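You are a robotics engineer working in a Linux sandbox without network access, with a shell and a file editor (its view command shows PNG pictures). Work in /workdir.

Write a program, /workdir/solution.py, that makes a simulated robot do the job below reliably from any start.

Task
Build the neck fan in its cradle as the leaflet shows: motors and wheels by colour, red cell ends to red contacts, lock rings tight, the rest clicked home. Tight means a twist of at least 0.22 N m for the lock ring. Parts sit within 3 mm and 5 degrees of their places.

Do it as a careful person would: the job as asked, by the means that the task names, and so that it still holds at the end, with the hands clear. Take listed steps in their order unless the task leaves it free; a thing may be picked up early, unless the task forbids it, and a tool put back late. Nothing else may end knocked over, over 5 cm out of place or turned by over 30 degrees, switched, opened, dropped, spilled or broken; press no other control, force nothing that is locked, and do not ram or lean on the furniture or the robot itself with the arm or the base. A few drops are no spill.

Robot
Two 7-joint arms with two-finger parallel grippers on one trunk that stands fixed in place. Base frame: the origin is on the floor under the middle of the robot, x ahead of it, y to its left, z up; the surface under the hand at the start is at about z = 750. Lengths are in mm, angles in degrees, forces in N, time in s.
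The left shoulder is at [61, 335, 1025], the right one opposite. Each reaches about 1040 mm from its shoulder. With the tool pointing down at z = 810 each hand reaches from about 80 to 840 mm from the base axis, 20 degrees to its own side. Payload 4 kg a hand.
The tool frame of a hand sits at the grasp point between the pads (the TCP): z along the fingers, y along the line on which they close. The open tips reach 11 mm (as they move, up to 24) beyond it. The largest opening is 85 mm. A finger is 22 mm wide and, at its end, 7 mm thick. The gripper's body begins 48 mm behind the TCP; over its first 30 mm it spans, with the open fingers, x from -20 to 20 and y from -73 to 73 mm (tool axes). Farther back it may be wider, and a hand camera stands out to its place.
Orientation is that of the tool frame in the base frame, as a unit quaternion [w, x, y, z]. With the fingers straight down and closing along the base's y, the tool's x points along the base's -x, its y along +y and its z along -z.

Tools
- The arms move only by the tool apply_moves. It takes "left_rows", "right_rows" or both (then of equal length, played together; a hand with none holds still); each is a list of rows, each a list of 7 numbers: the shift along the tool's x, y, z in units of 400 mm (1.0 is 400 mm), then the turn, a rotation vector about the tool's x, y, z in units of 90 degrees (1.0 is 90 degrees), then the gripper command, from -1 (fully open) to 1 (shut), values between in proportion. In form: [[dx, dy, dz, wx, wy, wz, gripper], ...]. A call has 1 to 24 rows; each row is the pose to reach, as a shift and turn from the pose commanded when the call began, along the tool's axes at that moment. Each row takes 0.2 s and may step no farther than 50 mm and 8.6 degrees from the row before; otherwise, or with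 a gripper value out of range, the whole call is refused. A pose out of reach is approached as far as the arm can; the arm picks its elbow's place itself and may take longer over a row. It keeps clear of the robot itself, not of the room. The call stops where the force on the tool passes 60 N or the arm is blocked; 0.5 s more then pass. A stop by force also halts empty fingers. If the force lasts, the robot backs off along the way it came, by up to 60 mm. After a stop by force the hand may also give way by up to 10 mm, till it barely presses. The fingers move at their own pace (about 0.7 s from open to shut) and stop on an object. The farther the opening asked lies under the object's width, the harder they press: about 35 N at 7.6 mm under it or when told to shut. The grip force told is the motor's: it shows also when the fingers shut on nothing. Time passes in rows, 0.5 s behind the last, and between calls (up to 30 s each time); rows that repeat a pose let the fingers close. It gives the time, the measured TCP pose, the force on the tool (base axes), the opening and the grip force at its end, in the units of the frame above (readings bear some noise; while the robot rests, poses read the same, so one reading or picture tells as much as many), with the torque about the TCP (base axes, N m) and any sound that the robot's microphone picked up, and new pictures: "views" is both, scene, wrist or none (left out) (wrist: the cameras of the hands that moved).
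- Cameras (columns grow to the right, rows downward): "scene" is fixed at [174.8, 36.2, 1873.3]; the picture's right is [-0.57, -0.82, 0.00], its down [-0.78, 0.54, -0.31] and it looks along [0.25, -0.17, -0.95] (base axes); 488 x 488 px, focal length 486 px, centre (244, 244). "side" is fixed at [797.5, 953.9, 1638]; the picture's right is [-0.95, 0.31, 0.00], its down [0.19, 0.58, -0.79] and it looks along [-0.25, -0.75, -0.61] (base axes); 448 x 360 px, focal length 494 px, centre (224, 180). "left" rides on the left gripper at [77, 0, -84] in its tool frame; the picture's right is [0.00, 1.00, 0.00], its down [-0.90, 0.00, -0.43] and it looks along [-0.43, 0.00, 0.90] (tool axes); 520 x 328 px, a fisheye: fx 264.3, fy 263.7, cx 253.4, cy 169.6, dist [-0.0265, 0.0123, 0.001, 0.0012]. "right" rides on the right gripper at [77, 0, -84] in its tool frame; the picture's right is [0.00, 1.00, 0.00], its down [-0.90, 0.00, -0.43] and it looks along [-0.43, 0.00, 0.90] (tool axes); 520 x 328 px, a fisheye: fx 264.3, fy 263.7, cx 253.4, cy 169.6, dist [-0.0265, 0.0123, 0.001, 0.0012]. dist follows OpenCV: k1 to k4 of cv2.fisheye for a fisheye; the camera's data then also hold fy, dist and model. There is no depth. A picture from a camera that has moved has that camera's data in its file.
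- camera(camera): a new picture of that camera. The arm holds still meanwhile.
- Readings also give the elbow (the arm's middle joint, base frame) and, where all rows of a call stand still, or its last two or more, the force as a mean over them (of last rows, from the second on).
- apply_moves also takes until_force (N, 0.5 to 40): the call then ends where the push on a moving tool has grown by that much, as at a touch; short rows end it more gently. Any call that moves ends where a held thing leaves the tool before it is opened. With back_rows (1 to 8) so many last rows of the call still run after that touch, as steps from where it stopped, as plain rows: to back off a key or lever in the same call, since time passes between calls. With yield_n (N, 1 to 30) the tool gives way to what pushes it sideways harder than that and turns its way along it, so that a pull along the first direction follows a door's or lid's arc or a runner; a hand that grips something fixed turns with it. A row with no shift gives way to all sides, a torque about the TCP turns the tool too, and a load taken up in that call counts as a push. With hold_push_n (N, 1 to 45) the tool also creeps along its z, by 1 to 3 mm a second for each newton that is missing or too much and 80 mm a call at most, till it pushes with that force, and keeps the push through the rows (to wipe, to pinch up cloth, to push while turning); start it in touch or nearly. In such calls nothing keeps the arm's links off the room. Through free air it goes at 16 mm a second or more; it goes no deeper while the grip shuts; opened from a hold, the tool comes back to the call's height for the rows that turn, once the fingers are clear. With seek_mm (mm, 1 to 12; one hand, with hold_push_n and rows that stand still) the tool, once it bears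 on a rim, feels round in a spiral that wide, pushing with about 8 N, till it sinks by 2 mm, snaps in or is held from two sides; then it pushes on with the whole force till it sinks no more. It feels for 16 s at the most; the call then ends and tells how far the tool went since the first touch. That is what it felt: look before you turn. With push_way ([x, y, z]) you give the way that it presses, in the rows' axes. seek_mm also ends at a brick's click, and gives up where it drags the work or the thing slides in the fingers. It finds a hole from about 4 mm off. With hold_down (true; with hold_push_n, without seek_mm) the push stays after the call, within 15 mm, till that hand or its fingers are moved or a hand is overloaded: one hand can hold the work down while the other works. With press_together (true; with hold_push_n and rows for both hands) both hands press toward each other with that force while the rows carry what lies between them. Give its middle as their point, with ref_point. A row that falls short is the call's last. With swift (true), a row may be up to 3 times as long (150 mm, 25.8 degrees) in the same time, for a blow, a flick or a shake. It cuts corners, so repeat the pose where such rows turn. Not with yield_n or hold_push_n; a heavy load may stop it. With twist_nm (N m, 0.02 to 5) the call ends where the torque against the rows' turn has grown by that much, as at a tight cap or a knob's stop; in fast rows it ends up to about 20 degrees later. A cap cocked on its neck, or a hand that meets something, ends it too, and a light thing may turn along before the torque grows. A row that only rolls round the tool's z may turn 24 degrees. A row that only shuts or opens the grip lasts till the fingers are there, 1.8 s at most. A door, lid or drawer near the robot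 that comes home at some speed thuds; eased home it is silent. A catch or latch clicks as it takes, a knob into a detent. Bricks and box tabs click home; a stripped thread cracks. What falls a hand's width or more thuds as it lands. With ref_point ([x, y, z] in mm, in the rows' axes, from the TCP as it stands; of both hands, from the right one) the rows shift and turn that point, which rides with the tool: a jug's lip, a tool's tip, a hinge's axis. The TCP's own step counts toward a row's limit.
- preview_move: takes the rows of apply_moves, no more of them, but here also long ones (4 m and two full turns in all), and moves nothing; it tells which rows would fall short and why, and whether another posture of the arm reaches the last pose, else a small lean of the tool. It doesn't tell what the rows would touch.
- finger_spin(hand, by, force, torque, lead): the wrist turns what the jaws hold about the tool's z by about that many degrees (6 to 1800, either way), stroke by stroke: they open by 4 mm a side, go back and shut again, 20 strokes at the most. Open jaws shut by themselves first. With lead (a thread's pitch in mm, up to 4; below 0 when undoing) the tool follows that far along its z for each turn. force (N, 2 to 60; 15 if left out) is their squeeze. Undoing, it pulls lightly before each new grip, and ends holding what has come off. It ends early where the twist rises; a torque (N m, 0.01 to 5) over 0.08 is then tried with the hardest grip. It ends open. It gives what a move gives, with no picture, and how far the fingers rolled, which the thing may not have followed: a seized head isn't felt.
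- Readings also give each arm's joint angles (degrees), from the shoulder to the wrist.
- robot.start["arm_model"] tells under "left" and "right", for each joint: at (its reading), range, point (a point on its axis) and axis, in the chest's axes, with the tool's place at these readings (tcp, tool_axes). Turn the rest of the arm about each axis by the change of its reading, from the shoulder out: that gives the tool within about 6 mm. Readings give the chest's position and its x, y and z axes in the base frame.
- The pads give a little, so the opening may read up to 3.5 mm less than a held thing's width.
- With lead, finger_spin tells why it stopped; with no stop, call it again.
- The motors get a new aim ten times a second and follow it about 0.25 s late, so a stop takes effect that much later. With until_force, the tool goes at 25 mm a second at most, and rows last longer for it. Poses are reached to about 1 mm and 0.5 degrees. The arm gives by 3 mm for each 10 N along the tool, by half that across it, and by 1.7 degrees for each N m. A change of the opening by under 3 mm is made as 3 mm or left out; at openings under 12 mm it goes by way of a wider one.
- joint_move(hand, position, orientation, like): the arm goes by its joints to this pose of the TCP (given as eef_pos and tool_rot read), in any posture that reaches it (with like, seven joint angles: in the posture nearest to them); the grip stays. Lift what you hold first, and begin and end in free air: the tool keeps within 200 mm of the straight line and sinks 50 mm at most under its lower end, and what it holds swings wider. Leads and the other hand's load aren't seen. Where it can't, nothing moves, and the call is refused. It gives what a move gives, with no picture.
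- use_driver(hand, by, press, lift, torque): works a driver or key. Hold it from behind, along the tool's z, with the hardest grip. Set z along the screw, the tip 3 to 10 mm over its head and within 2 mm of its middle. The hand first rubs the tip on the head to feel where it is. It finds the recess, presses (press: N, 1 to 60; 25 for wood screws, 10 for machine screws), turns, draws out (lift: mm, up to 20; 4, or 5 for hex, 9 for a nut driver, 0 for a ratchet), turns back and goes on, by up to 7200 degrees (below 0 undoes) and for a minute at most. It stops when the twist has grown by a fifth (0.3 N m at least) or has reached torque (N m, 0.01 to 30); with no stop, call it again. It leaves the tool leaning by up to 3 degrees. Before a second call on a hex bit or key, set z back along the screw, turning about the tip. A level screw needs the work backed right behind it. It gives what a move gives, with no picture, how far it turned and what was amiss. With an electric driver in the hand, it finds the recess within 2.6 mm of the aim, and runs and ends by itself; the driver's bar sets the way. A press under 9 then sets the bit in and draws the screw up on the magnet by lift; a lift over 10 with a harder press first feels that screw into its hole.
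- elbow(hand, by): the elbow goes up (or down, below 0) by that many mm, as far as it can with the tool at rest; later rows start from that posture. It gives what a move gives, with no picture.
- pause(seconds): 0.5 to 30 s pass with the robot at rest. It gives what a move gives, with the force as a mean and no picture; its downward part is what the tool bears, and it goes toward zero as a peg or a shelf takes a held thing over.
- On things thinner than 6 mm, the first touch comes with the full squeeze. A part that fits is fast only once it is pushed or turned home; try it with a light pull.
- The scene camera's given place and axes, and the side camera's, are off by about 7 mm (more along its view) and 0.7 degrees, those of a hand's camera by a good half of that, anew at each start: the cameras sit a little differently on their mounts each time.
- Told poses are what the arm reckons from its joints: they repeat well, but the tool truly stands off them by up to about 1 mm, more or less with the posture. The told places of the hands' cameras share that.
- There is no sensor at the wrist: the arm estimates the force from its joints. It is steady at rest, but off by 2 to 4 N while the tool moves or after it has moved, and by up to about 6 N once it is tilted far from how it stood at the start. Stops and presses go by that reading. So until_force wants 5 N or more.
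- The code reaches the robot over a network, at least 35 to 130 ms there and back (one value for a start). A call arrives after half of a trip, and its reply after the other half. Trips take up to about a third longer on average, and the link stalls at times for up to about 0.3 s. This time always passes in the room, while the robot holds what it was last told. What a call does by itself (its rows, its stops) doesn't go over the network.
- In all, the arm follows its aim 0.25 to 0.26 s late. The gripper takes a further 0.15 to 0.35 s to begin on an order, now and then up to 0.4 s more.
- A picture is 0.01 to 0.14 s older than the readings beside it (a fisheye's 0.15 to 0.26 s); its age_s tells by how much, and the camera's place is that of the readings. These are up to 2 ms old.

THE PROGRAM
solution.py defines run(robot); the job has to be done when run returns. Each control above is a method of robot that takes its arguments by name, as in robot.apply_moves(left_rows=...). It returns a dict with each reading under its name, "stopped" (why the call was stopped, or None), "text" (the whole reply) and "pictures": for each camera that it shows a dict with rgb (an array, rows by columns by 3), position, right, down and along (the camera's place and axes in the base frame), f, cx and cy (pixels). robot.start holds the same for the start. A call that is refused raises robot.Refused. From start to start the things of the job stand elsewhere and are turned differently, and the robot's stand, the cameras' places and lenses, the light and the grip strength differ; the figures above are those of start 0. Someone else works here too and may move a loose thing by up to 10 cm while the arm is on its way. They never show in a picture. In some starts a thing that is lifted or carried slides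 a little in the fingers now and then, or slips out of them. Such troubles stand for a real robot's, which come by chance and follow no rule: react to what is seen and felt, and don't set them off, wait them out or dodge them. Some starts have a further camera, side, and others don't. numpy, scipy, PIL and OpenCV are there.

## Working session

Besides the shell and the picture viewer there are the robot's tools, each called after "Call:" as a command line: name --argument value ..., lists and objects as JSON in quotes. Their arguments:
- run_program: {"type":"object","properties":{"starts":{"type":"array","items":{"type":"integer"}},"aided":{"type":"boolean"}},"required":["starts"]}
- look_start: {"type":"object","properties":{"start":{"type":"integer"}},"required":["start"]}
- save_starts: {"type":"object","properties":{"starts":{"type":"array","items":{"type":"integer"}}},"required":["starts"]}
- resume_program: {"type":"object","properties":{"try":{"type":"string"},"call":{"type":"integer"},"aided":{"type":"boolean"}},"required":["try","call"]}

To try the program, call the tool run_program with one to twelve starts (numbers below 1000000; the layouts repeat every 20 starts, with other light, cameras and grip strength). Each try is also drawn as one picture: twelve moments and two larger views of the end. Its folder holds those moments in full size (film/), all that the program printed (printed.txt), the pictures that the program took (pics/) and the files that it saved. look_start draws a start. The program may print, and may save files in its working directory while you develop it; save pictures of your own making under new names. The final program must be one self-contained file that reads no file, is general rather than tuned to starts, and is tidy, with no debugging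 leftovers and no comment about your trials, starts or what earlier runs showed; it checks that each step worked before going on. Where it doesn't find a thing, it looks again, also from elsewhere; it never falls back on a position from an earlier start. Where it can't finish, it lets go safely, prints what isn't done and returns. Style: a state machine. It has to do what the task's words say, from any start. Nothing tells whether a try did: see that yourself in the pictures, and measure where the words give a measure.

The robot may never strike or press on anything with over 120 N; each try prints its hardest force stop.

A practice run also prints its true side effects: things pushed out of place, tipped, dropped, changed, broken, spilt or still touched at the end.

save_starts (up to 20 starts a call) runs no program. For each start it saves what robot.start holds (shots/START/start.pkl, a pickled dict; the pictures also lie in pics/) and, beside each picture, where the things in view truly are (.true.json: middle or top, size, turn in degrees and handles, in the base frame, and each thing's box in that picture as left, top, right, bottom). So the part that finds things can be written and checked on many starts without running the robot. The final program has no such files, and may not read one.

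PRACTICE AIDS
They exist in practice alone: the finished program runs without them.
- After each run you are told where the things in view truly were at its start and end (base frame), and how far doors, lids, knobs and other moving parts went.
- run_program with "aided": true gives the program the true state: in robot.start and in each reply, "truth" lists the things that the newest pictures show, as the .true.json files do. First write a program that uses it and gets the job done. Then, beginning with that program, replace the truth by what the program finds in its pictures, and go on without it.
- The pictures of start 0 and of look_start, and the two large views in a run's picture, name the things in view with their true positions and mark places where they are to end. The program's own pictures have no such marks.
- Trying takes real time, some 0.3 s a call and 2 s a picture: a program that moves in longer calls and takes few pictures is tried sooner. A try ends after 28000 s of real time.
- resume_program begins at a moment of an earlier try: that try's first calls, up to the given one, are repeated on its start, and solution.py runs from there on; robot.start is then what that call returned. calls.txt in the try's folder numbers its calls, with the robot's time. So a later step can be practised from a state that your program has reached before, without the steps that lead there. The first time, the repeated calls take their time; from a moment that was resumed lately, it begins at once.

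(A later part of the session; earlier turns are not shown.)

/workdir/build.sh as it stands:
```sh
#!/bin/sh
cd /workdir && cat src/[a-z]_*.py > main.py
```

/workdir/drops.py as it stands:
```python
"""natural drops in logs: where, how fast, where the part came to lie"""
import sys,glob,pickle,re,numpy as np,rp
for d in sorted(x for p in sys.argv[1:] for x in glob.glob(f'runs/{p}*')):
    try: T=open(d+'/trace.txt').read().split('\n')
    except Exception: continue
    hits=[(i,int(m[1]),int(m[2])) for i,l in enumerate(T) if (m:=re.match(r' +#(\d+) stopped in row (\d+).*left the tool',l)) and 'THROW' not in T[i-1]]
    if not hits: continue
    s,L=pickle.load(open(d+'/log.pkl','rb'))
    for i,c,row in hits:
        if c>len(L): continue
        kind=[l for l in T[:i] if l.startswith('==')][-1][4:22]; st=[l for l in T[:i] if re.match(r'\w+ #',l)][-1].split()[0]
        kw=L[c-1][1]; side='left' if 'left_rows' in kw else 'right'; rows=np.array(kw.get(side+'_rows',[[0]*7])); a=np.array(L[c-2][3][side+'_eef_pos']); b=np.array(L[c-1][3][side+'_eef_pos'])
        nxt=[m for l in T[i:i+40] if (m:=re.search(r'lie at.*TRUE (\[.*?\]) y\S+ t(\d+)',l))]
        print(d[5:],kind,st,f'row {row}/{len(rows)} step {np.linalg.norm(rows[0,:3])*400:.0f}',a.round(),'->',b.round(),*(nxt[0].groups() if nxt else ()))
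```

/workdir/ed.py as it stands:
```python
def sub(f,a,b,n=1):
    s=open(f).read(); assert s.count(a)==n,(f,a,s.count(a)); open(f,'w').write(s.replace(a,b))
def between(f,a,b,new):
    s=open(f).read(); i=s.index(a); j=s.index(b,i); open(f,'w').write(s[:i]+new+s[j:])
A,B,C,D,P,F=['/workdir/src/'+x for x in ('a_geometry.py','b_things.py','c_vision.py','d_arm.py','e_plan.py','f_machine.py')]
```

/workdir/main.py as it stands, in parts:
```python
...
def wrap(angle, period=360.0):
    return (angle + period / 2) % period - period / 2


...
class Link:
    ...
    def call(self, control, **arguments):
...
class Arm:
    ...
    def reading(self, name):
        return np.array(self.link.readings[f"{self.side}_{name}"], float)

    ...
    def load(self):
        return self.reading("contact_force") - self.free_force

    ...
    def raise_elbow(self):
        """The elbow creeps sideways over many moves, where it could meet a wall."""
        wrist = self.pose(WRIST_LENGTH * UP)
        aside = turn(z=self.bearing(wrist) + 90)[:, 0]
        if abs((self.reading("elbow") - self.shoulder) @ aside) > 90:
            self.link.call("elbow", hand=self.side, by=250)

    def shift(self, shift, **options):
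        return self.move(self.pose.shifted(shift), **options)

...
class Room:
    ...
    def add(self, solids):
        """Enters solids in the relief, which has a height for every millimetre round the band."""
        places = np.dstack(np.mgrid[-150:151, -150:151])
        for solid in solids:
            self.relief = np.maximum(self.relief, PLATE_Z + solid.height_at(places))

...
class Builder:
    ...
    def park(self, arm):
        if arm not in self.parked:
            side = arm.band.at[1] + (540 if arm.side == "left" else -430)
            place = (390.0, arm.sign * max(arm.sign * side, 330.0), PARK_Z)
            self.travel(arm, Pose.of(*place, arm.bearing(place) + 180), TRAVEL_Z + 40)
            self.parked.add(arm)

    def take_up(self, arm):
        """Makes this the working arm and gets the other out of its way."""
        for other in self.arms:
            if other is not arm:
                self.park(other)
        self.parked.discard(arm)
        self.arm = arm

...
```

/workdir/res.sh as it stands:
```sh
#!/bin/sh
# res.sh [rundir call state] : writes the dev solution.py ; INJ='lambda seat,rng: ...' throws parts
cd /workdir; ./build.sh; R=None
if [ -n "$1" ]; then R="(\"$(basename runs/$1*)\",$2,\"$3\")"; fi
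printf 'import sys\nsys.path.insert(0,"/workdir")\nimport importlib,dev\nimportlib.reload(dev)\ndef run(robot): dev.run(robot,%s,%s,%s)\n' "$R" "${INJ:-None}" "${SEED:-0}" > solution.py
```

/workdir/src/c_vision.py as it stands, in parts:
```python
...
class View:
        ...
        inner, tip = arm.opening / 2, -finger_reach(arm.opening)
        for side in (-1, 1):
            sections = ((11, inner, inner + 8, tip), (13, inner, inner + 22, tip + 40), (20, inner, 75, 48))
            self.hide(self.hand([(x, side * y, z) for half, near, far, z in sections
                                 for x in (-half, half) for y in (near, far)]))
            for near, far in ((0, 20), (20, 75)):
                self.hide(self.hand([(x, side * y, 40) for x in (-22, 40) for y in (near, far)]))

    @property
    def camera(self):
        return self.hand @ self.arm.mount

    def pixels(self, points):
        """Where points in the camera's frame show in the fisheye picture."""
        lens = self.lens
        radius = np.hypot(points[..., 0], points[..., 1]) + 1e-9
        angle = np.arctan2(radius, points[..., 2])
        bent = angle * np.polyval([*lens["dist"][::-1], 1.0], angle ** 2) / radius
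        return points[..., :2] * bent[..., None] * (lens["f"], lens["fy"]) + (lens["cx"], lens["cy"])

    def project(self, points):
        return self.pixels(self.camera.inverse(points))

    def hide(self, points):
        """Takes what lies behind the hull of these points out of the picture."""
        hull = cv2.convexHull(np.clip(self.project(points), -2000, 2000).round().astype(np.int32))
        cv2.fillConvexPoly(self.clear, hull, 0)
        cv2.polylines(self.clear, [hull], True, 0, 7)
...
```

```bash
cd /workdir && cat > posts.py <<'E'
import pickle,glob,numpy as np,sys
np.set_printoptions(suppress=True,linewidth=170,precision=0)
Q={}
for f in glob.glob('shots/*/start.pkl'):
    s=pickle.load(open(f,'rb')); Q[int(f.split('/')[1])]=[np.array(s[a+'_joint angles']) for a in('left','right')]+[np.array(s[a+'_eef_pos']) for a in('left','right')]
A=np.array([np.r_[v[0],v[1]] for v in Q.values()]); med=np.median(A,0); print(len(Q),'median',med); 
odd=[k for k,v in Q.items() if np.abs(np.r_[v[0],v[1]]-med).max()>70]
ok=np.array([np.r_[v[0],v[1]] for k,v in Q.items() if k not in odd]); print('min',ok.min(0)); print('max',ok.max(0))
for k in sorted(odd): print(k,Q[k][0],Q[k][1],Q[k][3])
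E
python posts.py; python - <<'E'
import pickle,glob,numpy as np
np.set_printoptions(suppress=True,linewidth=170,precision=0)
for n in (40,41,44,46,49):
    s,L=pickle.load(open(f'/workdir/runs/030_start{n}/log.pkl','rb'))
    for a in('left','right'):
        q=np.array([e[3][a+'_joint angles'] for e in L]); print(n,a[0],q.min(0),q.max(0))
E
```

```text
60 median [  0.  21. -31.  83.  10.  80. 146. -21.  29. -55.  85.  22.  84. 143.]
min [-45.  11. -76.  63.   5.  73. 135. -48.  13. -90.  76.  10.  74. 133.]
max [ 20.  35. -20.  92.  28.  88. 162.   7.  40. -31.  94.  40.  91. 151.]
3 [ 17.  22. -22.  76.   8.  83. 142.] [  40.   31.   81.   93.  -30.   83. -136.] [ 465. -406. 1031.]
20 [  8.  35. -31.  72.  18.  78. 142.] [  29.   28.   62.   79.  -24.   88. -149.] [ 510. -398. 1071.]
29 [ 14.  19. -22.  78.   7.  84. 144.] [  45.   27.   74.   84.  -26.   89. -152.] [ 485. -341. 1079.]
1003 [ 26.  21. -26.  86.   9.  76. 128.] [  35.   27.   69.   91.  -25.   80. -143.] [ 477. -407. 1030.]
1009 [ 16.  22. -23.  80.   8.  80. 142.] [  31.   35.   54.   79.  -28.   80. -157.] [ 564. -321.  999.]
40 l [ -3.   6. -21.  23. -14.  17. -77.] [ 56.  68.  26. 142.  15.  91. 140.]
40 r [-61.   8. -49.  25. -20.  20. -84.] [ 42.  72.  24. 134.  24.  81.  69.]
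41 l [ -28.    6.  -40.   34.  -28.   14. -115.] [ 70.  66.  40. 142.  27.  82. 146.]
41 r [-45.   5. -44.  38. -14.  16. -83.] [ 60.  66.  20. 138.  33.  82.  73.]
44 l [-12.   5. -26.  43. -36.  33. -80.] [ 81.  63.  43. 128.  21.  81. 160.]
44 r [-34.   7. -38.  46. -15.  14. -89.] [ 59.  63.  36. 139.  30.  79.  71.]
46 l [ -14.    6.  -37.   24.  -35.   32. -122.] [ 50.  69.  41. 128.  28.  92. 141.]
46 r [ -49.   11.  -38.   53.  -28.   15. -102.] [ 62.  60.  35. 141.  29.  79.  76.]
49 l [ -14.    5.  -24.   41.  -27.   21. -114.] [ 54.  64.  36. 132.  22.  84. 142.]
49 r [ -32.    7.  -36.   47.  -28.   19. -108.] [ 60.  64.  31. 135.  29.  79.  74.]
```

Call:
save_starts --starts '[1020,1021,1022,1023,1024,1025,1026,1027,1028,1029,1030,1031,1032,1033,1034,1035,1036,1037,1038,1039]'

```text
shots/1020: start.pkl, pics/000_scene.true.json, pics/000_right.true.json, pics/000_left.true.json, pics/000_side.true.json
shots/1021: start.pkl, pics/000_scene.true.json, pics/000_right.true.json, pics/000_left.true.json, pics/000_side.true.json
shots/1022: start.pkl, pics/000_scene.true.json, pics/000_right.true.json, pics/000_left.true.json, pics/000_side.true.json
shots/1023: start.pkl, pics/000_scene.true.json, pics/000_right.true.json, pics/000_left.true.json, pics/000_side.true.json
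shots/1024: start.pkl, pics/000_scene.true.json, pics/000_right.true.json, pics/000_left.true.json, pics/000_side.true.json
shots/1025: start.pkl, pics/000_scene.true.json, pics/000_right.true.json, pics/000_left.true.json, pics/000_side.true.json
shots/1026: start.pkl, pics/000_scene.true.json, pics/000_right.true.json, pics/000_left.true.json, pics/000_side.true.json
shots/1027: start.pkl, pics/000_scene.true.json, pics/000_right.true.json, pics/000_left.true.json, pics/000_side.true.json
shots/1028: start.pkl, pics/000_scene.true.json, pics/000_right.true.json, pics/000_left.true.json, pics/000_side.true.json
shots/1029: start.pkl, pics/000_scene.true.json, pics/000_right.true.json, pics/000_left.true.json, pics/000_side.true.json
shots/1030: start.pkl, pics/000_scene.true.json, pics/000_right.true.json, pics/000_left.true.json, pics/000_side.true.json
shots/1031: start.pkl, pics/000_scene.true.json, pics/000_right.true.json, pics/000_left.true.json, pics/000_side.true.json
shots/1032: start.pkl, pics/000_scene.true.json, pics/000_right.true.json, pics/000_left.true.json, pics/000_side.true.json
shots/1033: start.pkl, pics/000_scene.true.json, pics/000_right.true.json, pics/000_left.true.json, pics/000_side.true.json
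shots/1034: start.pkl, pics/000_scene.true.json, pics/000_right.true.json, pics/000_left.true.json, pics/000_side.true.json
shots/1035: start.pkl, pics/000_scene.true.json, pics/000_right.true.json, pics/000_left.true.json, pics/000_side.true.json
shots/1036: start.pkl, pics/000_scene.true.json, pics/000_right.true.json, pics/000_left.true.json, pics/000_side.true.json
shots/1037: start.pkl, pics/000_scene.true.json, pics/000_right.true.json, pics/000_left.true.json, pics/000_side.true.json
shots/1038: start.pkl, pics/000_scene.true.json, pics/000_right.true.json, pics/000_left.true.json, pics/000_side.true.json
shots/1039: start.pkl, pics/000_scene.true.json, pics/000_right.true.json, pics/000_left.true.json, pics/000_side.true.json
```

Call:
save_starts --starts '[1040,1041,1042,1043,1044,1045,1046,1047,1048,1049,1050,1051,1052,1053,1054,1055,1056,1057,1058,1059]'

```text
shots/1040: start.pkl, pics/000_scene.true.json, pics/000_right.true.json, pics/000_left.true.json, pics/000_side.true.json
shots/1041: start.pkl, pics/000_scene.true.json, pics/000_right.true.json, pics/000_left.true.json, pics/000_side.true.json
shots/1042: start.pkl, pics/000_scene.true.json, pics/000_right.true.json, pics/000_left.true.json, pics/000_side.true.json
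shots/1043: start.pkl, pics/000_scene.true.json, pics/000_right.true.json, pics/000_left.true.json, pics/000_side.true.json
shots/1044: start.pkl, pics/000_scene.true.json, pics/000_right.true.json, pics/000_left.true.json, pics/000_side.true.json
shots/1045: start.pkl, pics/000_scene.true.json, pics/000_right.true.json, pics/000_left.true.json, pics/000_side.true.json
shots/1046: start.pkl, pics/000_scene.true.json, pics/000_right.true.json, pics/000_left.true.json, pics/000_side.true.json
shots/1047: start.pkl, pics/000_scene.true.json, pics/000_right.true.json, pics/000_left.true.json, pics/000_side.true.json
shots/1048: start.pkl, pics/000_scene.true.json, pics/000_right.true.json, pics/000_left.true.json, pics/000_side.true.json
shots/1049: start.pkl, pics/000_scene.true.json, pics/000_right.true.json, pics/000_left.true.json, pics/000_side.true.json
shots/1050: start.pkl, pics/000_scene.true.json, pics/000_right.true.json, pics/000_left.true.json, pics/000_side.true.json
shots/1051: start.pkl, pics/000_scene.true.json, pics/000_right.true.json, pics/000_left.true.json, pics/000_side.true.json
shots/1052: start.pkl, pics/000_scene.true.json, pics/000_right.true.json, pics/000_left.true.json, pics/000_side.true.json
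shots/1053: start.pkl, pics/000_scene.true.json, pics/000_right.true.json, pics/000_left.true.json, pics/000_side.true.json
shots/1054: start.pkl, pics/000_scene.true.json, pics/000_right.true.json, pics/000_left.true.json, pics/000_side.true.json
shots/1055: start.pkl, pics/000_scene.true.json, pics/000_right.true.json, pics/000_left.true.json, pics/000_side.true.json
shots/1056: start.pkl, pics/000_scene.true.json, pics/000_right.true.json, pics/000_left.true.json, pics/000_side.true.json
shots/1057: start.pkl, pics/000_scene.true.json, pics/000_right.true.json, pics/000_left.true.json, pics/000_side.true.json
shots/1058: start.pkl, pics/000_scene.true.json, pics/000_right.true.json, pics/000_left.true.json, pics/000_side.true.json
shots/1059: start.pkl, pics/000_scene.true.json, pics/000_right.true.json, pics/000_left.true.json, pics/000_side.true.json
```

Call:
save_starts --starts '[1060,1061,1062,1063,1064,1065,1066,1067,1068,1069,1070,1071,1072,1073,1074,1075,1076,1077,1078,1079]'

```text
shots/1060: start.pkl, pics/000_scene.true.json, pics/000_right.true.json, pics/000_left.true.json, pics/000_side.true.json
shots/1061: start.pkl, pics/000_scene.true.json, pics/000_right.true.json, pics/000_left.true.json, pics/000_side.true.json
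shots/1062: start.pkl, pics/000_scene.true.json, pics/000_right.true.json, pics/000_left.true.json, pics/000_side.true.json
shots/1063: start.pkl, pics/000_scene.true.json, pics/000_right.true.json, pics/000_left.true.json, pics/000_side.true.json
shots/1064: start.pkl, pics/000_scene.true.json, pics/000_right.true.json, pics/000_left.true.json, pics/000_side.true.json
shots/1065: start.pkl, pics/000_scene.true.json, pics/000_right.true.json, pics/000_left.true.json, pics/000_side.true.json
shots/1066: start.pkl, pics/000_scene.true.json, pics/000_right.true.json, pics/000_left.true.json, pics/000_side.true.json
shots/1067: start.pkl, pics/000_scene.true.json, pics/000_right.true.json, pics/000_left.true.json, pics/000_side.true.json
shots/1068: start.pkl, pics/000_scene.true.json, pics/000_right.true.json, pics/000_left.true.json, pics/000_side.true.json
shots/1069: start.pkl, pics/000_scene.true.json, pics/000_right.true.json, pics/000_left.true.json, pics/000_side.true.json
shots/1070: start.pkl, pics/000_scene.true.json, pics/000_right.true.json, pics/000_left.true.json, pics/000_side.true.json
shots/1071: start.pkl, pics/000_scene.true.json, pics/000_right.true.json, pics/000_left.true.json, pics/000_side.true.json
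shots/1072: start.pkl, pics/000_scene.true.json, pics/000_right.true.json, pics/000_left.true.json, pics/000_side.true.json
shots/1073: start.pkl, pics/000_scene.true.json, pics/000_right.true.json, pics/000_left.true.json, pics/000_side.true.json
shots/1074: start.pkl, pics/000_scene.true.json, pics/000_right.true.json, pics/000_left.true.json, pics/000_side.true.json
shots/1075: start.pkl, pics/000_scene.true.json, pics/000_right.true.json, pics/000_left.true.json, pics/000_side.true.json
shots/1076: start.pkl, pics/000_scene.true.json, pics/000_right.true.json, pics/000_left.true.json, pics/000_side.true.json
shots/1077: start.pkl, pics/000_scene.true.json, pics/000_right.true.json, pics/000_left.true.json, pics/000_side.true.json
shots/1078: start.pkl, pics/000_scene.true.json, pics/000_right.true.json, pics/000_left.true.json, pics/000_side.true.json
shots/1079: start.pkl, pics/000_scene.true.json, pics/000_right.true.json, pics/000_left.true.json, pics/000_side.true.json
```

```bash
cd /workdir && python posts.py
```

```text
120 median [ -2.  22. -34.  82.  13.  81. 145. -25.  30. -60.  85.  24.  84. 142.]
min [-47.  10. -96.  63.   4.  72. 135. -52.  13. -90.  71.  10.  73. 133.]
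max [ 20.  40. -18.  92.  40.  97. 162.   7.  40. -31.  94.  40.  92. 151.]
3 [ 17.  22. -22.  76.   8.  83. 142.] [  40.   31.   81.   93.  -30.   83. -136.] [ 465. -406. 1031.]
20 [  8.  35. -31.  72.  18.  78. 142.] [  29.   28.   62.   79.  -24.   88. -149.] [ 510. -398. 1071.]
29 [ 14.  19. -22.  78.   7.  84. 144.] [  45.   27.   74.   84.  -26.   89. -152.] [ 485. -341. 1079.]
1003 [ 26.  21. -26.  86.   9.  76. 128.] [  35.   27.   69.   91.  -25.   80. -143.] [ 477. -407. 1030.]
1009 [ 16.  22. -23.  80.   8.  80. 142.] [  31.   35.   54.   79.  -28.   80. -157.] [ 564. -321.  999.]
1020 [  4.  21. -34.  83.  12.  80. 141.] [  32.   28.   61.   83.  -25.   83. -151.] [ 515. -374. 1042.]
1023 [ 25.  27. -16.  79.   7.  76. 139.] [122. -42.  78.  96.  40.  93. 135.] [ 430. -332. 1057.]
1040 [ -4.  31. -41.  76.  20.  80. 143.] [120. -39.  77.  93.  38.  96. 138.] [ 427. -337. 1082.]
1043 [ 21.  24. -19.  74.   8.  84. 140.] [118. -39.  78.  95.  38.  93. 139.] [ 424. -341. 1070.]
1060 [ -2.  22. -44.  82.  15.  82. 138.] [126. -27.  80.  93.  27.  91. 134.] [ 392. -241. 1105.]
1063 [ 25.  38. -15.  45.   9.  98. 144.] [  30.   29.   65.   82.  -26.   85. -146.] [ 510. -406. 1051.]
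1079 [ -5.  26. -36.  76.  16.  82. 150.] [  36.   34.   61.   85.  -30.   79. -154.] [ 535. -327.  998.]
```

```bash
cd /workdir
python - <<'E'
from ed import *
sub(D,'''    def shift(self, shift, **options):''','''    @property
    def is_wound(self):
        """The shoulder can take the same pose with its first and third joints half a turn on, near their limits."""
        return abs(self.reading("joint angles")[0]) > 105

    def unwind(self):
        first, second, third, *rest = self.reading("joint angles").tolist()
        self.link.call("joint_move", hand=self.side, position=self.reading("eef_pos").tolist(),
                       orientation=self.reading("tool_rot").tolist(),
                       like=[wrap(first + 180), -second, wrap(third + 180), *rest])

    def shift(self, shift, **options):''')
sub(F,'''TRAVEL_Z + 40)
            self.parked.add(arm)
''','''TRAVEL_Z + 40)
            arm.raise_elbow()
            if arm.is_wound:
                arm.unwind()
            self.parked.add(arm)
''')
sub(F,'''            if other is not arm:
                self.park(other)''','''            if other is not arm or other.is_wound:
                self.park(other)''')
E
./build.sh; python drops.py 021 022 027 028 029 030 2>&1 | cut -c1-170
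```

```text
022_start35 intake grille (red carry row 8/14 step 40 [281. 263. 847.] -> [410.  14. 846.]
028_start32 red wheel (red sid carry row 2/2 step 27 [ 453. -504.  787.] -> [ 453. -504.  841.] [458.0, -505.0, 761.0] 0
029_start20 intake grille (red carry row 5/15 step 39 [630. 220. 846.] -> [580.  70. 847.] [574.0, 119.0, 759.0] 0
029_start20 cell (blue side) r carry row 2/2 step 30 [ 646. -318.  785.] -> [ 646. -317.  846.] [645.0, -316.0, 763.0] 1
029_start20 switch board (nape carry row 12/14 step 39 [345. 361. 850.] -> [548. -23. 849.] [533.0, 30.0, 759.0] 100
029_start20 switch board (nape rescue row 1/1 step 2 [ 632. -127.  801.] -> [ 632. -127.  801.] [533.0, 30.0, 759.0] 100
029_start21 cell (red side) le rescue row 2/2 step 32 [ 493. -136.  786.] -> [ 493. -138.  837.] [491.0, -133.0, 759.0] 30
029_start22 intake grille (blu rescue row 1/1 step 0 [ 498. -268.  782.] -> [ 498. -268.  781.] [550.0, -378.0, 768.0] 150
029_start22 arm cover (blue si carry row 6/19 step 33 [ 386. -472.  847.] -> [ 459. -320.  848.] [435.0, -376.0, 759.0] 0
029_start33 cell (red side) ri carry row 13/23 step 9 [ 593. -216.  844.] -> [ 530. -117.  845.] [550.0, -186.0, 759.0] 0
029_start33 arm cover (red sid rescue row 2/2 step 33 [440.  99. 783.] -> [440.  98. 849.] [407.0, 180.0, 759.0] 180
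029_start33 arm cover (red sid rescue row 7/20 step 13 [407. 180. 865.] -> [370. 113. 865.] [380.0, 132.0, 759.0] 180
030_start42 cell (blue side) l carry row 5/21 step 13 [600. 251. 846.] -> [605. 191. 845.] [804.0, 288.0, 759.0] 97
030_start43 cell (red side) le carry row 10/13 step 18 [471.  43. 845.] -> [ 480. -123.  843.] [618.0, -141.0, 773.0] 20
```

```bash
cd /workdir && ./res.sh && cat solution.py && cat summ.py tr.sh
```

```text
import sys
sys.path.insert(0,"/workdir")
import importlib,dev
importlib.reload(dev)
def run(robot): dev.run(robot,None,None,0)
"""summ.py run... : only the unusual lines of traces"""
import sys,glob,re,json
for n in sys.argv[1:]:
    for d in sorted(glob.glob(f'/workdir/runs/{n}_*')):
        try: T=open(d+'/trace.txt').read().split('\n')
        except FileNotFoundError: print(d,'no trace'); continue
        print('##',d.split('/')[-1],open(d+'/printed.txt').read().strip()[:90].replace('\n',' '),T[-2])
        head=None; nsur=0; last=None
        for l in T:
            if l.startswith('=='): head=re.sub(r'\.0\b','',l[4:].split(' gy')[0]); continue
            show=None
            if l.startswith('survey'): nsur+=1; show=l if nsur>1 else None
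            elif re.match(r'(?!locate|plan|inspect|grasp|carry|align|insert|check|screw|finish|cpu)[a-zA-Z]',l): show=l
            elif l.startswith('  calib') and float(l.split()[3])<.6: show=l
            elif l.startswith('  fit 2'):
                m=re.match(r'  fit 2 (\[.*?\]) q ([\d.-]+)(?: TRUE (\[.*?\]))?',l); p=json.loads(m[1]); t=json.loads(m[3]) if m[3] else p
                if float(m[2])<.5 or max(abs(p[0]-t[0]),abs(p[1]-t[1]))>1.9: show=l
            elif l.startswith('  held fit'):
                v=[json.loads(x) for x in re.findall(r'\[.*?\]',l)]
                if max(abs(x) for a in v for x in a)>1.5: show=l
            elif 'held None' in l or 'stir' in l or 'EXC' in l or 'same' in l or l.startswith(('  File','   !')): show=l
            elif l.startswith('     #'):
                m=re.search(r'rolled: ([\d.]+)',l)
                if not(l.endswith('heard: snap') or (m and 600<float(m[1])<800 and 'twist' in l)): show=l
            if 'first touch' in l: show=(last or '')+' SEEK '+re.sub(r'.*first touch: ','',l)[:70]
            if l.startswith('    touch'): last=l
            if show:
                if head: print(' =',head); head=None
                print('    '+show.strip()[:150])
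#!/bin/sh
# tr.sh run [from-pattern] : condensed trace
awk -v p="${2:-.}" '$0~p{f=1} f' /workdir/runs/$1_*/trace.txt | grep -v '^  fit 1\|^plan\|^carry\|^align\|^grasp\|descended\|^  band' | cut -c1-170
```

Call:
run_program --starts '[45,47,50,51,52,53,54,55,56,57]' --aided true

```text
start 45: the program ran to its end; ended at 677 s after 472 calls; force stops 0; side effects: none; picture: runs/035_start45/film.png
truly, at the start (base frame, mm): intake grille middle [287.0, -307.0, 759.0], turned -52.0 degrees; intake grille middle [366.0, 253.0, 759.0], turned -63.0 degrees; red motor middle [412.0, -271.0, 761.0], turned 55.0 degrees; blue motor middle [376.0, 186.0, 761.0], turned -110.0 degrees; red blower wheel middle [367.0, -176.0, 761.0], turned -96.0 degrees; blue blower wheel middle [514.0, 294.0, 761.0], turned -10.0 degrees; lock ring middle [540.0, -384.0, 758.0], turned 0.0 degrees; lock ring middle [544.0, 403.0, 758.0], turned 45.0 degrees; battery cell middle [620.0, -274.0, 759.0], turned -89.0 degrees; battery cell middle [633.0, 161.0, 759.0], turned 139.0 degrees; arm cover middle [689.0, -387.0, 759.0], turned 97.0 degrees; arm cover middle [354.0, 1.0, 759.0], turned -77.0 degrees; switch board middle [312.0, 358.0, 764.0], turned -68.0 degrees; switch cover middle [382.0, -443.0, 759.0], turned -82.0 degrees; cell rest middle [560.0, 165.0, 754.0], turned 0.0 degrees; cell rest middle [560.0, -215.0, 754.0], turned 0.0 degrees
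truly, at the end (base frame, mm): intake grille middle [618.0, -125.0, 792.0], turned 22.0 degrees; intake grille middle [482.0, -125.0, 792.0], turned -48.0 degrees; red motor middle [482.0, -125.0, 780.0], turned 84.0 degrees; blue motor middle [618.0, -125.0, 780.0], turned -95.0 degrees; red blower wheel middle [482.0, -125.0, 786.0], turned -80.0 degrees; blue blower wheel middle [618.0, -125.0, 786.0], turned -40.0 degrees; lock ring middle [618.0, -125.0, 787.0], turned 65.0 degrees; lock ring middle [482.0, -125.0, 787.0], turned 16.0 degrees; battery cell middle [618.0, -41.0, 772.0], turned 0.0 degrees; battery cell middle [482.0, -41.0, 772.0], turned -180.0 degrees; arm cover middle [618.0, -41.0, 776.0], turned -180.0 degrees; arm cover middle [482.0, -41.0, 776.0], turned 0.0 degrees; switch board middle [550.0, 79.0, 780.0], turned 0.0 degrees; switch cover middle [550.0, 79.0, 781.0], turned 0.0 degrees; cell rest middle [560.0, -215.0, 754.0], turned 0.0 degrees; cell rest middle [560.0, 165.0, 754.0], turned 0.0 degrees
The neck fan is built.

start 47: the program ran to its end; ended at 670 s after 451 calls; force stops 0; side effects: none; picture: runs/035_start47/film.png
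truly, at the start (base frame, mm): intake grille middle [792.0, -417.0, 759.0], turned -23.0 degrees; intake grille middle [365.0, -78.0, 759.0], turned 89.0 degrees; red motor middle [410.0, -226.0, 761.0], turned -79.0 degrees; blue motor middle [441.0, 79.0, 761.0], turned 112.0 degrees; red blower wheel middle [454.0, -381.0, 761.0], turned -84.0 degrees; blue blower wheel middle [359.0, 85.0, 761.0], turned 175.0 degrees; lock ring middle [551.0, -417.0, 758.0], turned 90.0 degrees; lock ring middle [546.0, 204.0, 758.0], turned -85.0 degrees; battery cell middle [655.0, -321.0, 759.0], turned -52.0 degrees; battery cell middle [499.0, 78.0, 759.0], turned 177.0 degrees; arm cover middle [430.0, -595.0, 759.0], turned 98.0 degrees; arm cover middle [434.0, 255.0, 759.0], turned 133.0 degrees; switch board middle [328.0, 293.0, 764.0], turned -94.0 degrees; switch cover middle [379.0, -367.0, 759.0], turned 69.0 degrees; cell rest middle [560.0, -315.0, 754.0], turned 0.0 degrees; cell rest middle [560.0, 65.0, 754.0], turned 0.0 degrees
truly, at the end (base frame, mm): intake grille middle [618.0, -224.0, 792.0], turned -52.0 degrees; intake grille middle [483.0, -225.0, 792.0], turned 90.0 degrees; red blower wheel middle [482.0, -225.0, 786.0], turned -23.0 degrees; blue blower wheel middle [618.0, -225.0, 786.0], turned 85.0 degrees; lock ring middle [482.0, -225.0, 787.0], turned 135.0 degrees; lock ring middle [618.0, -225.0, 787.0], turned 172.0 degrees; battery cell middle [618.0, -141.0, 772.0], turned 0.0 degrees; arm cover middle [618.0, -141.0, 776.0], turned -180.0 degrees; arm cover middle [482.0, -141.0, 776.0], turned 0.0 degrees; switch board middle [549.0, -21.0, 780.0], turned 0.0 degrees; switch cover middle [549.0, -21.0, 781.0], turned 0.0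 degrees; cell rest middle [560.0, -315.0, 754.0], turned 0.0 degrees; cell rest middle [560.0, 65.0, 754.0], turned 0.0 degrees
The neck fan is built.

start 50: the program ran to its end; ended at 881 s after 594 calls; force stops 0; side effects: none; picture: runs/035_start50/film.png
truly, at the start (base frame, mm): intake grille middle [565.0, -330.0, 759.0], turned -40.0 degrees; intake grille middle [537.0, 251.0, 759.0], turned 106.0 degrees; red motor middle [400.0, -140.0, 761.0], turned 92.0 degrees; blue motor middle [448.0, 187.0, 761.0], turned -134.0 degrees; red blower wheel middle [441.0, -214.0, 761.0], turned -127.0 degrees; blue blower wheel middle [345.0, 111.0, 761.0], turned 147.0 degrees; lock ring middle [727.0, -383.0, 758.0], turned -168.0 degrees; lock ring middle [629.0, 261.0, 758.0], turned 36.0 degrees; battery cell middle [531.0, -211.0, 763.0], turned -90.0 degrees; battery cell middle [640.0, 139.0, 759.0], turned 137.0 degrees; arm cover middle [318.0, -226.0, 759.0], turned -39.0 degrees; arm cover middle [406.0, 397.0, 759.0], turned -103.0 degrees; switch board middle [537.0, 408.0, 764.0], turned -94.0 degrees; switch cover middle [408.0, -529.0, 759.0], turned 77.0 degrees; cell rest middle [531.0, -211.0, 754.0], turned 0.0 degrees; neck band middle [550.0, -29.0, 772.0], turned 0.0 degrees
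truly, at the end (base frame, mm): intake grille middle [618.0, -125.0, 792.0], turned 37.0 degrees; intake grille middle [482.0, -125.0, 792.0], turned 122.0 degrees; red motor middle [482.0, -125.0, 780.0], turned 106.0 degrees; blue motor middle [618.0, -125.0, 780.0], turned -137.0 degrees; red blower wheel middle [482.0, -125.0, 786.0], turned -97.0 degrees; blue blower wheel middle [618.0, -125.0, 786.0], turned 162.0 degrees; lock ring middle [618.0, -125.0, 787.0], turned -106.0 degrees; lock ring middle [482.0, -125.0, 787.0], turned 21.0 degrees; battery cell middle [618.0, -41.0, 773.0], turned 0.0 degrees; battery cell middle [482.0, -41.0, 772.0], turned -180.0 degrees; arm cover middle [618.0, -41.0, 776.0], turned 0.0 degrees; arm cover middle [482.0, -41.0, 776.0], turned -180.0 degrees; switch board middle [549.0, 79.0, 780.0], turned -180.0 degrees; switch cover middle [549.0, 79.0, 781.0], turned -180.0 degrees; cell rest middle [531.0, -211.0, 754.0], turned 0.0 degrees; cell rest middle [560.0, 165.0, 754.0], turned 0.0 degrees
The neck fan is built.

start 51: the program ran to its end; ended at 644 s after 452 calls; force stops 0; side effects: none; picture: runs/035_start51/film.png
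truly, at the start (base frame, mm): intake grille middle [355.0, -422.0, 759.0], turned -168.0 degrees; intake grille middle [489.0, 463.0, 759.0], turned 46.0 degrees; red motor middle [464.0, -313.0, 761.0], turned 150.0 degrees; blue motor middle [474.0, 166.0, 761.0], turned 62.0 degrees; red blower wheel middle [409.0, -243.0, 761.0], turned 36.0 degrees; blue blower wheel middle [333.0, 149.0, 761.0], turned 23.0 degrees; lock ring middle [653.0, -362.0, 758.0], turned 101.0 degrees; lock ring middle [605.0, 347.0, 758.0], turned 129.0 degrees; battery cell middle [665.0, -234.0, 759.0], turned 16.0 degrees; battery cell middle [640.0, 172.0, 759.0], turned 45.0 degrees; arm cover middle [310.0, -84.0, 759.0], turned 124.0 degrees; arm cover middle [505.0, 245.0, 759.0], turned 73.0 degrees; switch board middle [362.0, 379.0, 764.0], turned -66.0 degrees; switch cover middle [525.0, -455.0, 759.0], turned -46.0 degrees; cell rest middle [560.0, -215.0, 754.0], turned 0.0 degrees; neck band middle [550.0, -29.0, 772.0], turned 0.0 degrees
truly, at the end (base frame, mm): intake grille middle [618.0, -125.0, 792.0], turned 161.0 degrees; intake grille middle [481.0, -125.0, 792.0], turned 30.0 degrees; red motor middle [482.0, -125.0, 780.0], turned -149.0 degrees; blue motor middle [618.0, -125.0, 780.0], turned -30.0 degrees; red blower wheel middle [482.0, -125.0, 786.0], turned 66.0 degrees; blue blower wheel middle [618.0, -125.0, 786.0], turned -82.0 degrees; lock ring middle [618.0, -125.0, 787.0], turned 42.0 degrees; lock ring middle [482.0, -125.0, 787.0], turned 114.0 degrees; battery cell middle [482.0, -41.0, 772.0], turned 0.0 degrees; battery cell middle [618.0, -41.0, 772.0], turned 180.0 degrees; arm cover middle [618.0, -41.0, 776.0], turned -180.0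 degrees; arm cover middle [482.0, -41.0, 776.0], turned 0.0 degrees; switch board middle [550.0, 79.0, 780.0], turned 0.0 degrees; switch cover middle [550.0, 79.0, 781.0], turned 0.0 degrees; cell rest middle [560.0, -215.0, 754.0], turned 0.0 degrees; cell rest middle [560.0, 165.0, 754.0], turned 0.0 degrees
The neck fan is built.

start 52: the program ran to its end; ended at 1536 s after 991 calls; force stops 0; side effects: none; picture: runs/035_start52/film.png
truly, at the start (base frame, mm): intake grille middle [666.0, -244.0, 759.0], turned -118.0 degrees; intake grille middle [337.0, 34.0, 759.0], turned 12.0 degrees; red motor middle [308.0, -65.0, 761.0], turned 1.0 degrees; blue motor middle [478.0, 165.0, 761.0], turned -129.0 degrees; red blower wheel middle [412.0, -217.0, 761.0], turned -31.0 degrees; blue blower wheel middle [380.0, 175.0, 761.0], turned 119.0 degrees; lock ring middle [595.0, -335.0, 758.0], turned 14.0 degrees; lock ring middle [598.0, 344.0, 758.0], turned -112.0 degrees; battery cell middle [561.0, -238.0, 763.0], turned -114.0 degrees; battery cell middle [618.0, 197.0, 762.0], turned -83.0 degrees; arm cover middle [386.0, -141.0, 759.0], turned -71.0 degrees; arm cover middle [485.0, 455.0, 759.0], turned 122.0 degrees; switch board middle [419.0, 321.0, 764.0], turned 23.0 degrees; switch cover middle [364.0, -403.0, 759.0], turned -77.0 degrees; cell rest middle [567.0, 186.0, 754.0], turned 19.0 degrees; neck band middle [550.0, -29.0, 772.0], turned 0.0 degrees
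truly, at the end (base frame, mm): intake grille middle [493.0, -410.0, 790.0], turned 59.0 degrees; intake grille middle [521.0, -543.0, 787.0], turned 102.0 degrees; red motor middle [520.0, -543.0, 775.0], turned 104.0 degrees; blue motor middle [491.0, -410.0, 778.0], turned -11.0 degrees; red blower wheel middle [521.0, -543.0, 781.0], turned 102.0 degrees; blue blower wheel middle [492.0, -410.0, 784.0], turned -138.0 degrees; lock ring middle [492.0, -410.0, 785.0], turned 163.0 degrees; lock ring middle [598.0, 344.0, 758.0], turned -112.0 degrees; battery cell middle [561.0, -238.0, 763.0], turned -114.0 degrees; battery cell middle [618.0, 197.0, 762.0], turned -83.0 degrees; arm cover middle [386.0, -141.0, 759.0], turned -71.0 degrees; arm cover middle [485.0, 455.0, 759.0], turned 122.0 degrees; switch board middle [419.0, 321.0, 764.0], turned 23.0 degrees; switch cover middle [367.0, -403.0, 761.0], turned -78.0 degrees; neck band middle [411.0, -497.0, 779.0], turned 102.0 degrees; cell rest middle [561.0, -238.0, 754.0], turned -24.0 degrees
Not done: lock ring (red side), lock ring (blue side), cell (red side), cell (blue side), arm cover (red side), arm cover (blue side), switch board (nape), switch cover (nape)

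start 53: the program ran to its end; ended at 647 s after 455 calls; force stops 0; side effects: none; picture: runs/035_start53/film.png
truly, at the start (base frame, mm): intake grille middle [381.0, -318.0, 759.0], turned 141.0 degrees; intake grille middle [300.0, 146.0, 759.0], turned -89.0 degrees; red motor middle [401.0, -222.0, 761.0], turned -66.0 degrees; blue motor middle [366.0, 21.0, 761.0], turned -124.0 degrees; red blower wheel middle [368.0, -119.0, 761.0], turned -88.0 degrees; blue blower wheel middle [418.0, 167.0, 761.0], turned 43.0 degrees; lock ring middle [590.0, -357.0, 758.0], turned -74.0 degrees; lock ring middle [601.0, 275.0, 758.0], turned 102.0 degrees; battery cell middle [594.0, -217.0, 763.0], turned -169.0 degrees; battery cell middle [655.0, 172.0, 759.0], turned 22.0 degrees; arm cover middle [661.0, -233.0, 759.0], turned 170.0 degrees; arm cover middle [546.0, 420.0, 759.0], turned -111.0 degrees; switch board middle [390.0, 429.0, 764.0], turned -131.0 degrees; switch cover middle [439.0, -431.0, 759.0], turned 133.0 degrees; cell rest middle [560.0, 165.0, 754.0], turned 0.0 degrees; cell rest middle [560.0, -215.0, 754.0], turned 0.0 degrees
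truly, at the end (base frame, mm): intake grille middle [482.0, -126.0, 792.0], turned -175.0 degrees; intake grille middle [618.0, -125.0, 792.0], turned -89.0 degrees; red motor middle [482.0, -125.0, 780.0], turned -34.0 degrees; blue motor middle [618.0, -125.0, 780.0], turned -109.0 degrees; red blower wheel middle [482.0, -125.0, 786.0], turned -72.0 degrees; blue blower wheel middle [618.0, -125.0, 786.0], turned 43.0 degrees; lock ring middle [618.0, -125.0, 787.0], turned -27.0 degrees; lock ring middle [482.0, -125.0, 787.0], turned 89.0 degrees; battery cell middle [618.0, -41.0, 772.0], turned 0.0 degrees; battery cell middle [482.0, -42.0, 772.0], turned 1.0 degrees; arm cover middle [618.0, -41.0, 776.0], turned -180.0 degrees; arm cover middle [482.0, -42.0, 776.0], turned -180.0 degrees; switch board middle [549.0, 79.0, 780.0], turned -180.0 degrees; switch cover middle [549.0, 79.0, 781.0], turned -180.0 degrees; cell rest middle [560.0, -215.0, 754.0], turned 0.0 degrees; cell rest middle [560.0, 165.0, 754.0], turned 0.0 degrees
The neck fan is built.

start 54: the program ran to its end; ended at 738 s after 504 calls; force stops 0; side effects: none; picture: runs/035_start54/film.png
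truly, at the start (base frame, mm): intake grille middle [362.0, -92.0, 759.0], turned 86.0 degrees; intake grille middle [326.0, 404.0, 759.0], turned 71.0 degrees; red motor middle [402.0, -201.0, 761.0], turned -109.0 degrees; blue motor middle [559.0, 189.0, 761.0], turned -122.0 degrees; red blower wheel middle [281.0, -265.0, 761.0], turned 56.0 degrees; blue blower wheel middle [454.0, 166.0, 761.0], turned -100.0 degrees; lock ring middle [499.0, -531.0, 758.0], turned -119.0 degrees; lock ring middle [572.0, 313.0, 758.0], turned -114.0 degrees; battery cell middle [613.0, -256.0, 763.0], turned -104.0 degrees; battery cell middle [650.0, 97.0, 759.0], turned -98.0 degrees; arm cover middle [618.0, -393.0, 759.0], turned -177.0 degrees; arm cover middle [365.0, 151.0, 759.0], turned 14.0 degrees; switch board middle [640.0, 218.0, 764.0], turned 21.0 degrees; switch cover middle [473.0, -291.0, 759.0], turned 172.0 degrees; neck band middle [550.0, -79.0, 772.0], turned 0.0 degrees; cell rest middle [613.0, -256.0, 754.0], turned -14.0 degrees
truly, at the end (base frame, mm): intake grille middle [618.0, -174.0, 792.0], turned 133.0 degrees; intake grille middle [482.0, -175.0, 792.0], turned 41.0 degrees; red motor middle [482.0, -175.0, 780.0], turned -104.0 degrees; blue motor middle [618.0, -175.0, 780.0], turned -107.0 degrees; red blower wheel middle [482.0, -175.0, 786.0], turned 86.0 degrees; blue blower wheel middle [618.0, -175.0, 786.0], turned -70.0 degrees; lock ring middle [618.0, -175.0, 787.0], turned -24.0 degrees; lock ring middle [482.0, -175.0, 787.0], turned -140.0 degrees; battery cell middle [618.0, -91.0, 772.0], turned 0.0 degrees; battery cell middle [482.0, -91.0, 772.0], turned 0.0 degrees; arm cover middle [618.0, -91.0, 776.0],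 turned 0.0 degrees; arm cover middle [482.0, -91.0, 776.0], turned 0.0 degrees; switch board middle [549.0, 29.0, 780.0], turned 0.0 degrees; switch cover middle [549.0, 29.0, 781.0], turned -180.0 degrees; cell rest middle [613.0, -256.0, 754.0], turned -14.0 degrees; cell rest middle [560.0, 115.0, 754.0], turned 0.0 degrees
The neck fan is built.

start 55: the program ran to its end; ended at 793 s after 552 calls; force stops 0; side effects: none; picture: runs/035_start55/film.png
truly, at the start (base frame, mm): intake grille middle [555.0, -529.0, 759.0], turned -100.0 degrees; intake grille middle [280.0, 263.0, 759.0], turned 113.0 degrees; red motor middle [455.0, -182.0, 761.0], turned -144.0 degrees; blue motor middle [399.0, 116.0, 761.0], turned 67.0 degrees; red blower wheel middle [493.0, -285.0, 761.0], turned -39.0 degrees; blue blower wheel middle [452.0, 272.0, 761.0], turned -69.0 degrees; lock ring middle [726.0, -329.0, 758.0], turned -88.0 degrees; lock ring middle [539.0, 322.0, 758.0], turned 144.0 degrees; battery cell middle [656.0, -231.0, 759.0], turned -137.0 degrees; battery cell middle [512.0, 128.0, 759.0], turned -108.0 degrees; arm cover middle [325.0, -110.0, 759.0], turned -66.0 degrees; arm cover middle [616.0, 249.0, 759.0], turned 178.0 degrees; switch board middle [410.0, 483.0, 764.0], turned -161.0 degrees; switch cover middle [332.0, -271.0, 759.0], turned 71.0 degrees; cell rest middle [560.0, -215.0, 754.0], turned 0.0 degrees; cell rest middle [520.0, 168.0, 754.0], turned -2.0 degrees
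truly, at the end (base frame, mm): intake grille middle [618.0, -125.0, 792.0], turned -25.0 degrees; intake grille middle [483.0, -126.0, 792.0], turned 128.0 degrees; blue motor middle [618.0, -125.0, 780.0], turned 68.0 degrees; red blower wheel middle [482.0, -125.0, 786.0], turned 6.0 degrees; blue blower wheel middle [618.0, -125.0, 786.0], turned -100.0 degrees; lock ring middle [618.0, -125.0, 787.0], turned -38.0 degrees; lock ring middle [482.0, -125.0, 787.0], turned 132.0 degrees; battery cell middle [482.0, -41.0, 772.0], turned 0.0 degrees; battery cell middle [618.0, -41.0, 773.0], turned 1.0 degrees; arm cover middle [618.0, -41.0, 776.0], turned 0.0 degrees; arm cover middle [482.0, -41.0, 776.0], turned -180.0 degrees; switch board middle [550.0, 79.0, 780.0], turned -180.0 degrees; switch cover middle [550.0, 79.0, 781.0], turned 0.0 degrees; cell rest middle [560.0, -215.0, 754.0], turned 0.0 degrees; cell rest middle [520.0, 168.0, 754.0], turned -2.0 degrees
The neck fan is built.

start 56: the program ran to its end; ended at 1350 s after 909 calls; force stops 0; side effects: nf cell on the floor; picture: runs/035_start56/film.png
truly, at the start (base frame, mm): intake grille middle [579.0, -267.0, 759.0], turned 66.0 degrees; intake grille middle [373.0, 477.0, 759.0], turned -125.0 degrees; red motor middle [409.0, -94.0, 761.0], turned 166.0 degrees; blue motor middle [375.0, 184.0, 761.0], turned 179.0 degrees; red blower wheel middle [491.0, -113.0, 761.0], turned 75.0 degrees; blue blower wheel middle [515.0, 308.0, 761.0], turned 15.0 degrees; lock ring middle [675.0, -237.0, 758.0], turned -138.0 degrees; lock ring middle [639.0, 513.0, 758.0], turned 126.0 degrees; battery cell middle [595.0, -156.0, 763.0], turned -78.0 degrees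; battery cell middle [595.0, 286.0, 763.0], turned -66.0 degrees; arm cover middle [412.0, -257.0, 759.0], turned -34.0 degrees; arm cover middle [372.0, 387.0, 759.0], turned -119.0 degrees; switch board middle [320.0, 215.0, 764.0], turned -23.0 degrees; switch cover middle [564.0, -358.0, 759.0], turned -156.0 degrees; cell rest middle [595.0, -156.0, 754.0], turned 12.0 degrees; neck band middle [550.0, 71.0, 772.0], turned 0.0 degrees
truly, at the end (base frame, mm): intake grille middle [618.0, -25.0, 792.0], turned 140.0 degrees; intake grille middle [482.0, -25.0, 792.0], turned -155.0 degrees; red motor middle [482.0, -24.0, 780.0], turned -169.0 degrees; blue motor middle [618.0, -25.0, 780.0], turned -151.0 degrees; red blower wheel middle [482.0, -24.0, 786.0], turned 90.0 degrees; blue blower wheel middle [618.0, -25.0, 786.0], turned 12.0 degrees; lock ring middle [618.0, -25.0, 787.0], turned -91.0 degrees; lock ring middle [482.0, -24.0, 787.0], turned 100.0 degrees; battery cell middle [327.0, -253.0, 9.0], turned -12.0 degrees; battery cell middle [595.0, 286.0, 763.0], turned -66.0 degrees; arm cover middle [412.0, -257.0, 759.0], turned -34.0 degrees; arm cover middle [372.0, 387.0, 759.0], turned -119.0 degrees; switch board middle [320.0, 215.0, 764.0], turned -23.0 degrees; switch cover middle [564.0, -358.0, 759.0], turned -156.0 degrees; cell rest middle [595.0, -156.0, 754.0], turned 12.0 degrees; cell rest middle [595.0, 286.0, 754.0], turned 24.0 degrees
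Not done: cell (red side), cell (blue side), arm cover (red side), arm cover (blue side), switch board (nape), switch cover (nape)

start 57: the program ran to its end; ended at 954 s after 633 calls; force stops 0; side effects: none; picture: runs/035_start57/film.png
truly, at the start (base frame, mm): intake grille middle [678.0, -309.0, 759.0], turned 164.0 degrees; intake grille middle [507.0, 369.0, 759.0], turned -156.0 degrees; red motor middle [320.0, -197.0, 761.0], turned -101.0 degrees; blue motor middle [530.0, 197.0, 761.0], turned 154.0 degrees; red blower wheel middle [485.0, -321.0, 761.0], turned -14.0 degrees; blue blower wheel middle [371.0, 107.0, 761.0], turned -36.0 degrees; lock ring middle [627.0, -457.0, 758.0], turned 0.0 degrees; lock ring middle [540.0, 276.0, 758.0], turned -160.0 degrees; battery cell middle [565.0, -320.0, 759.0], turned -127.0 degrees; battery cell middle [550.0, 98.0, 759.0], turned -96.0 degrees; arm cover middle [291.0, -382.0, 759.0], turned 23.0 degrees; arm cover middle [648.0, 108.0, 759.0], turned 4.0 degrees; switch board middle [459.0, 170.0, 764.0], turned 37.0 degrees; switch cover middle [439.0, -491.0, 759.0], turned -11.0 degrees; cell rest middle [569.0, 148.0, 754.0], turned -7.0 degrees; cell rest middle [560.0, -265.0, 754.0], turned 0.0 degrees
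truly, at the end (base frame, mm): intake grille middle [618.0, -175.0, 792.0], turned -136.0 degrees; intake grille middle [482.0, -175.0, 792.0], turned -172.0 degrees; red blower wheel middle [482.0, -175.0, 786.0], turned 31.0 degrees; blue blower wheel middle [618.0, -175.0, 786.0], turned -65.0 degrees; lock ring middle [618.0, -175.0, 787.0], turned 74.0 degrees; lock ring middle [482.0, -175.0, 787.0], turned 175.0 degrees; battery cell middle [482.0, -91.0, 773.0], turned -180.0 degrees; arm cover middle [618.0, -91.0, 776.0], turned -180.0 degrees; arm cover middle [482.0, -91.0, 776.0], turned 0.0 degrees; switch board middle [549.0, 29.0, 780.0], turned 0.0 degrees; switch cover middle [549.0, 29.0, 781.0], turned 0.0 degrees; cell rest middle [560.0, -265.0, 754.0], turned 0.0 degrees; cell rest middle [569.0, 148.0, 754.0], turned -7.0 degrees
The neck fan is built.
```

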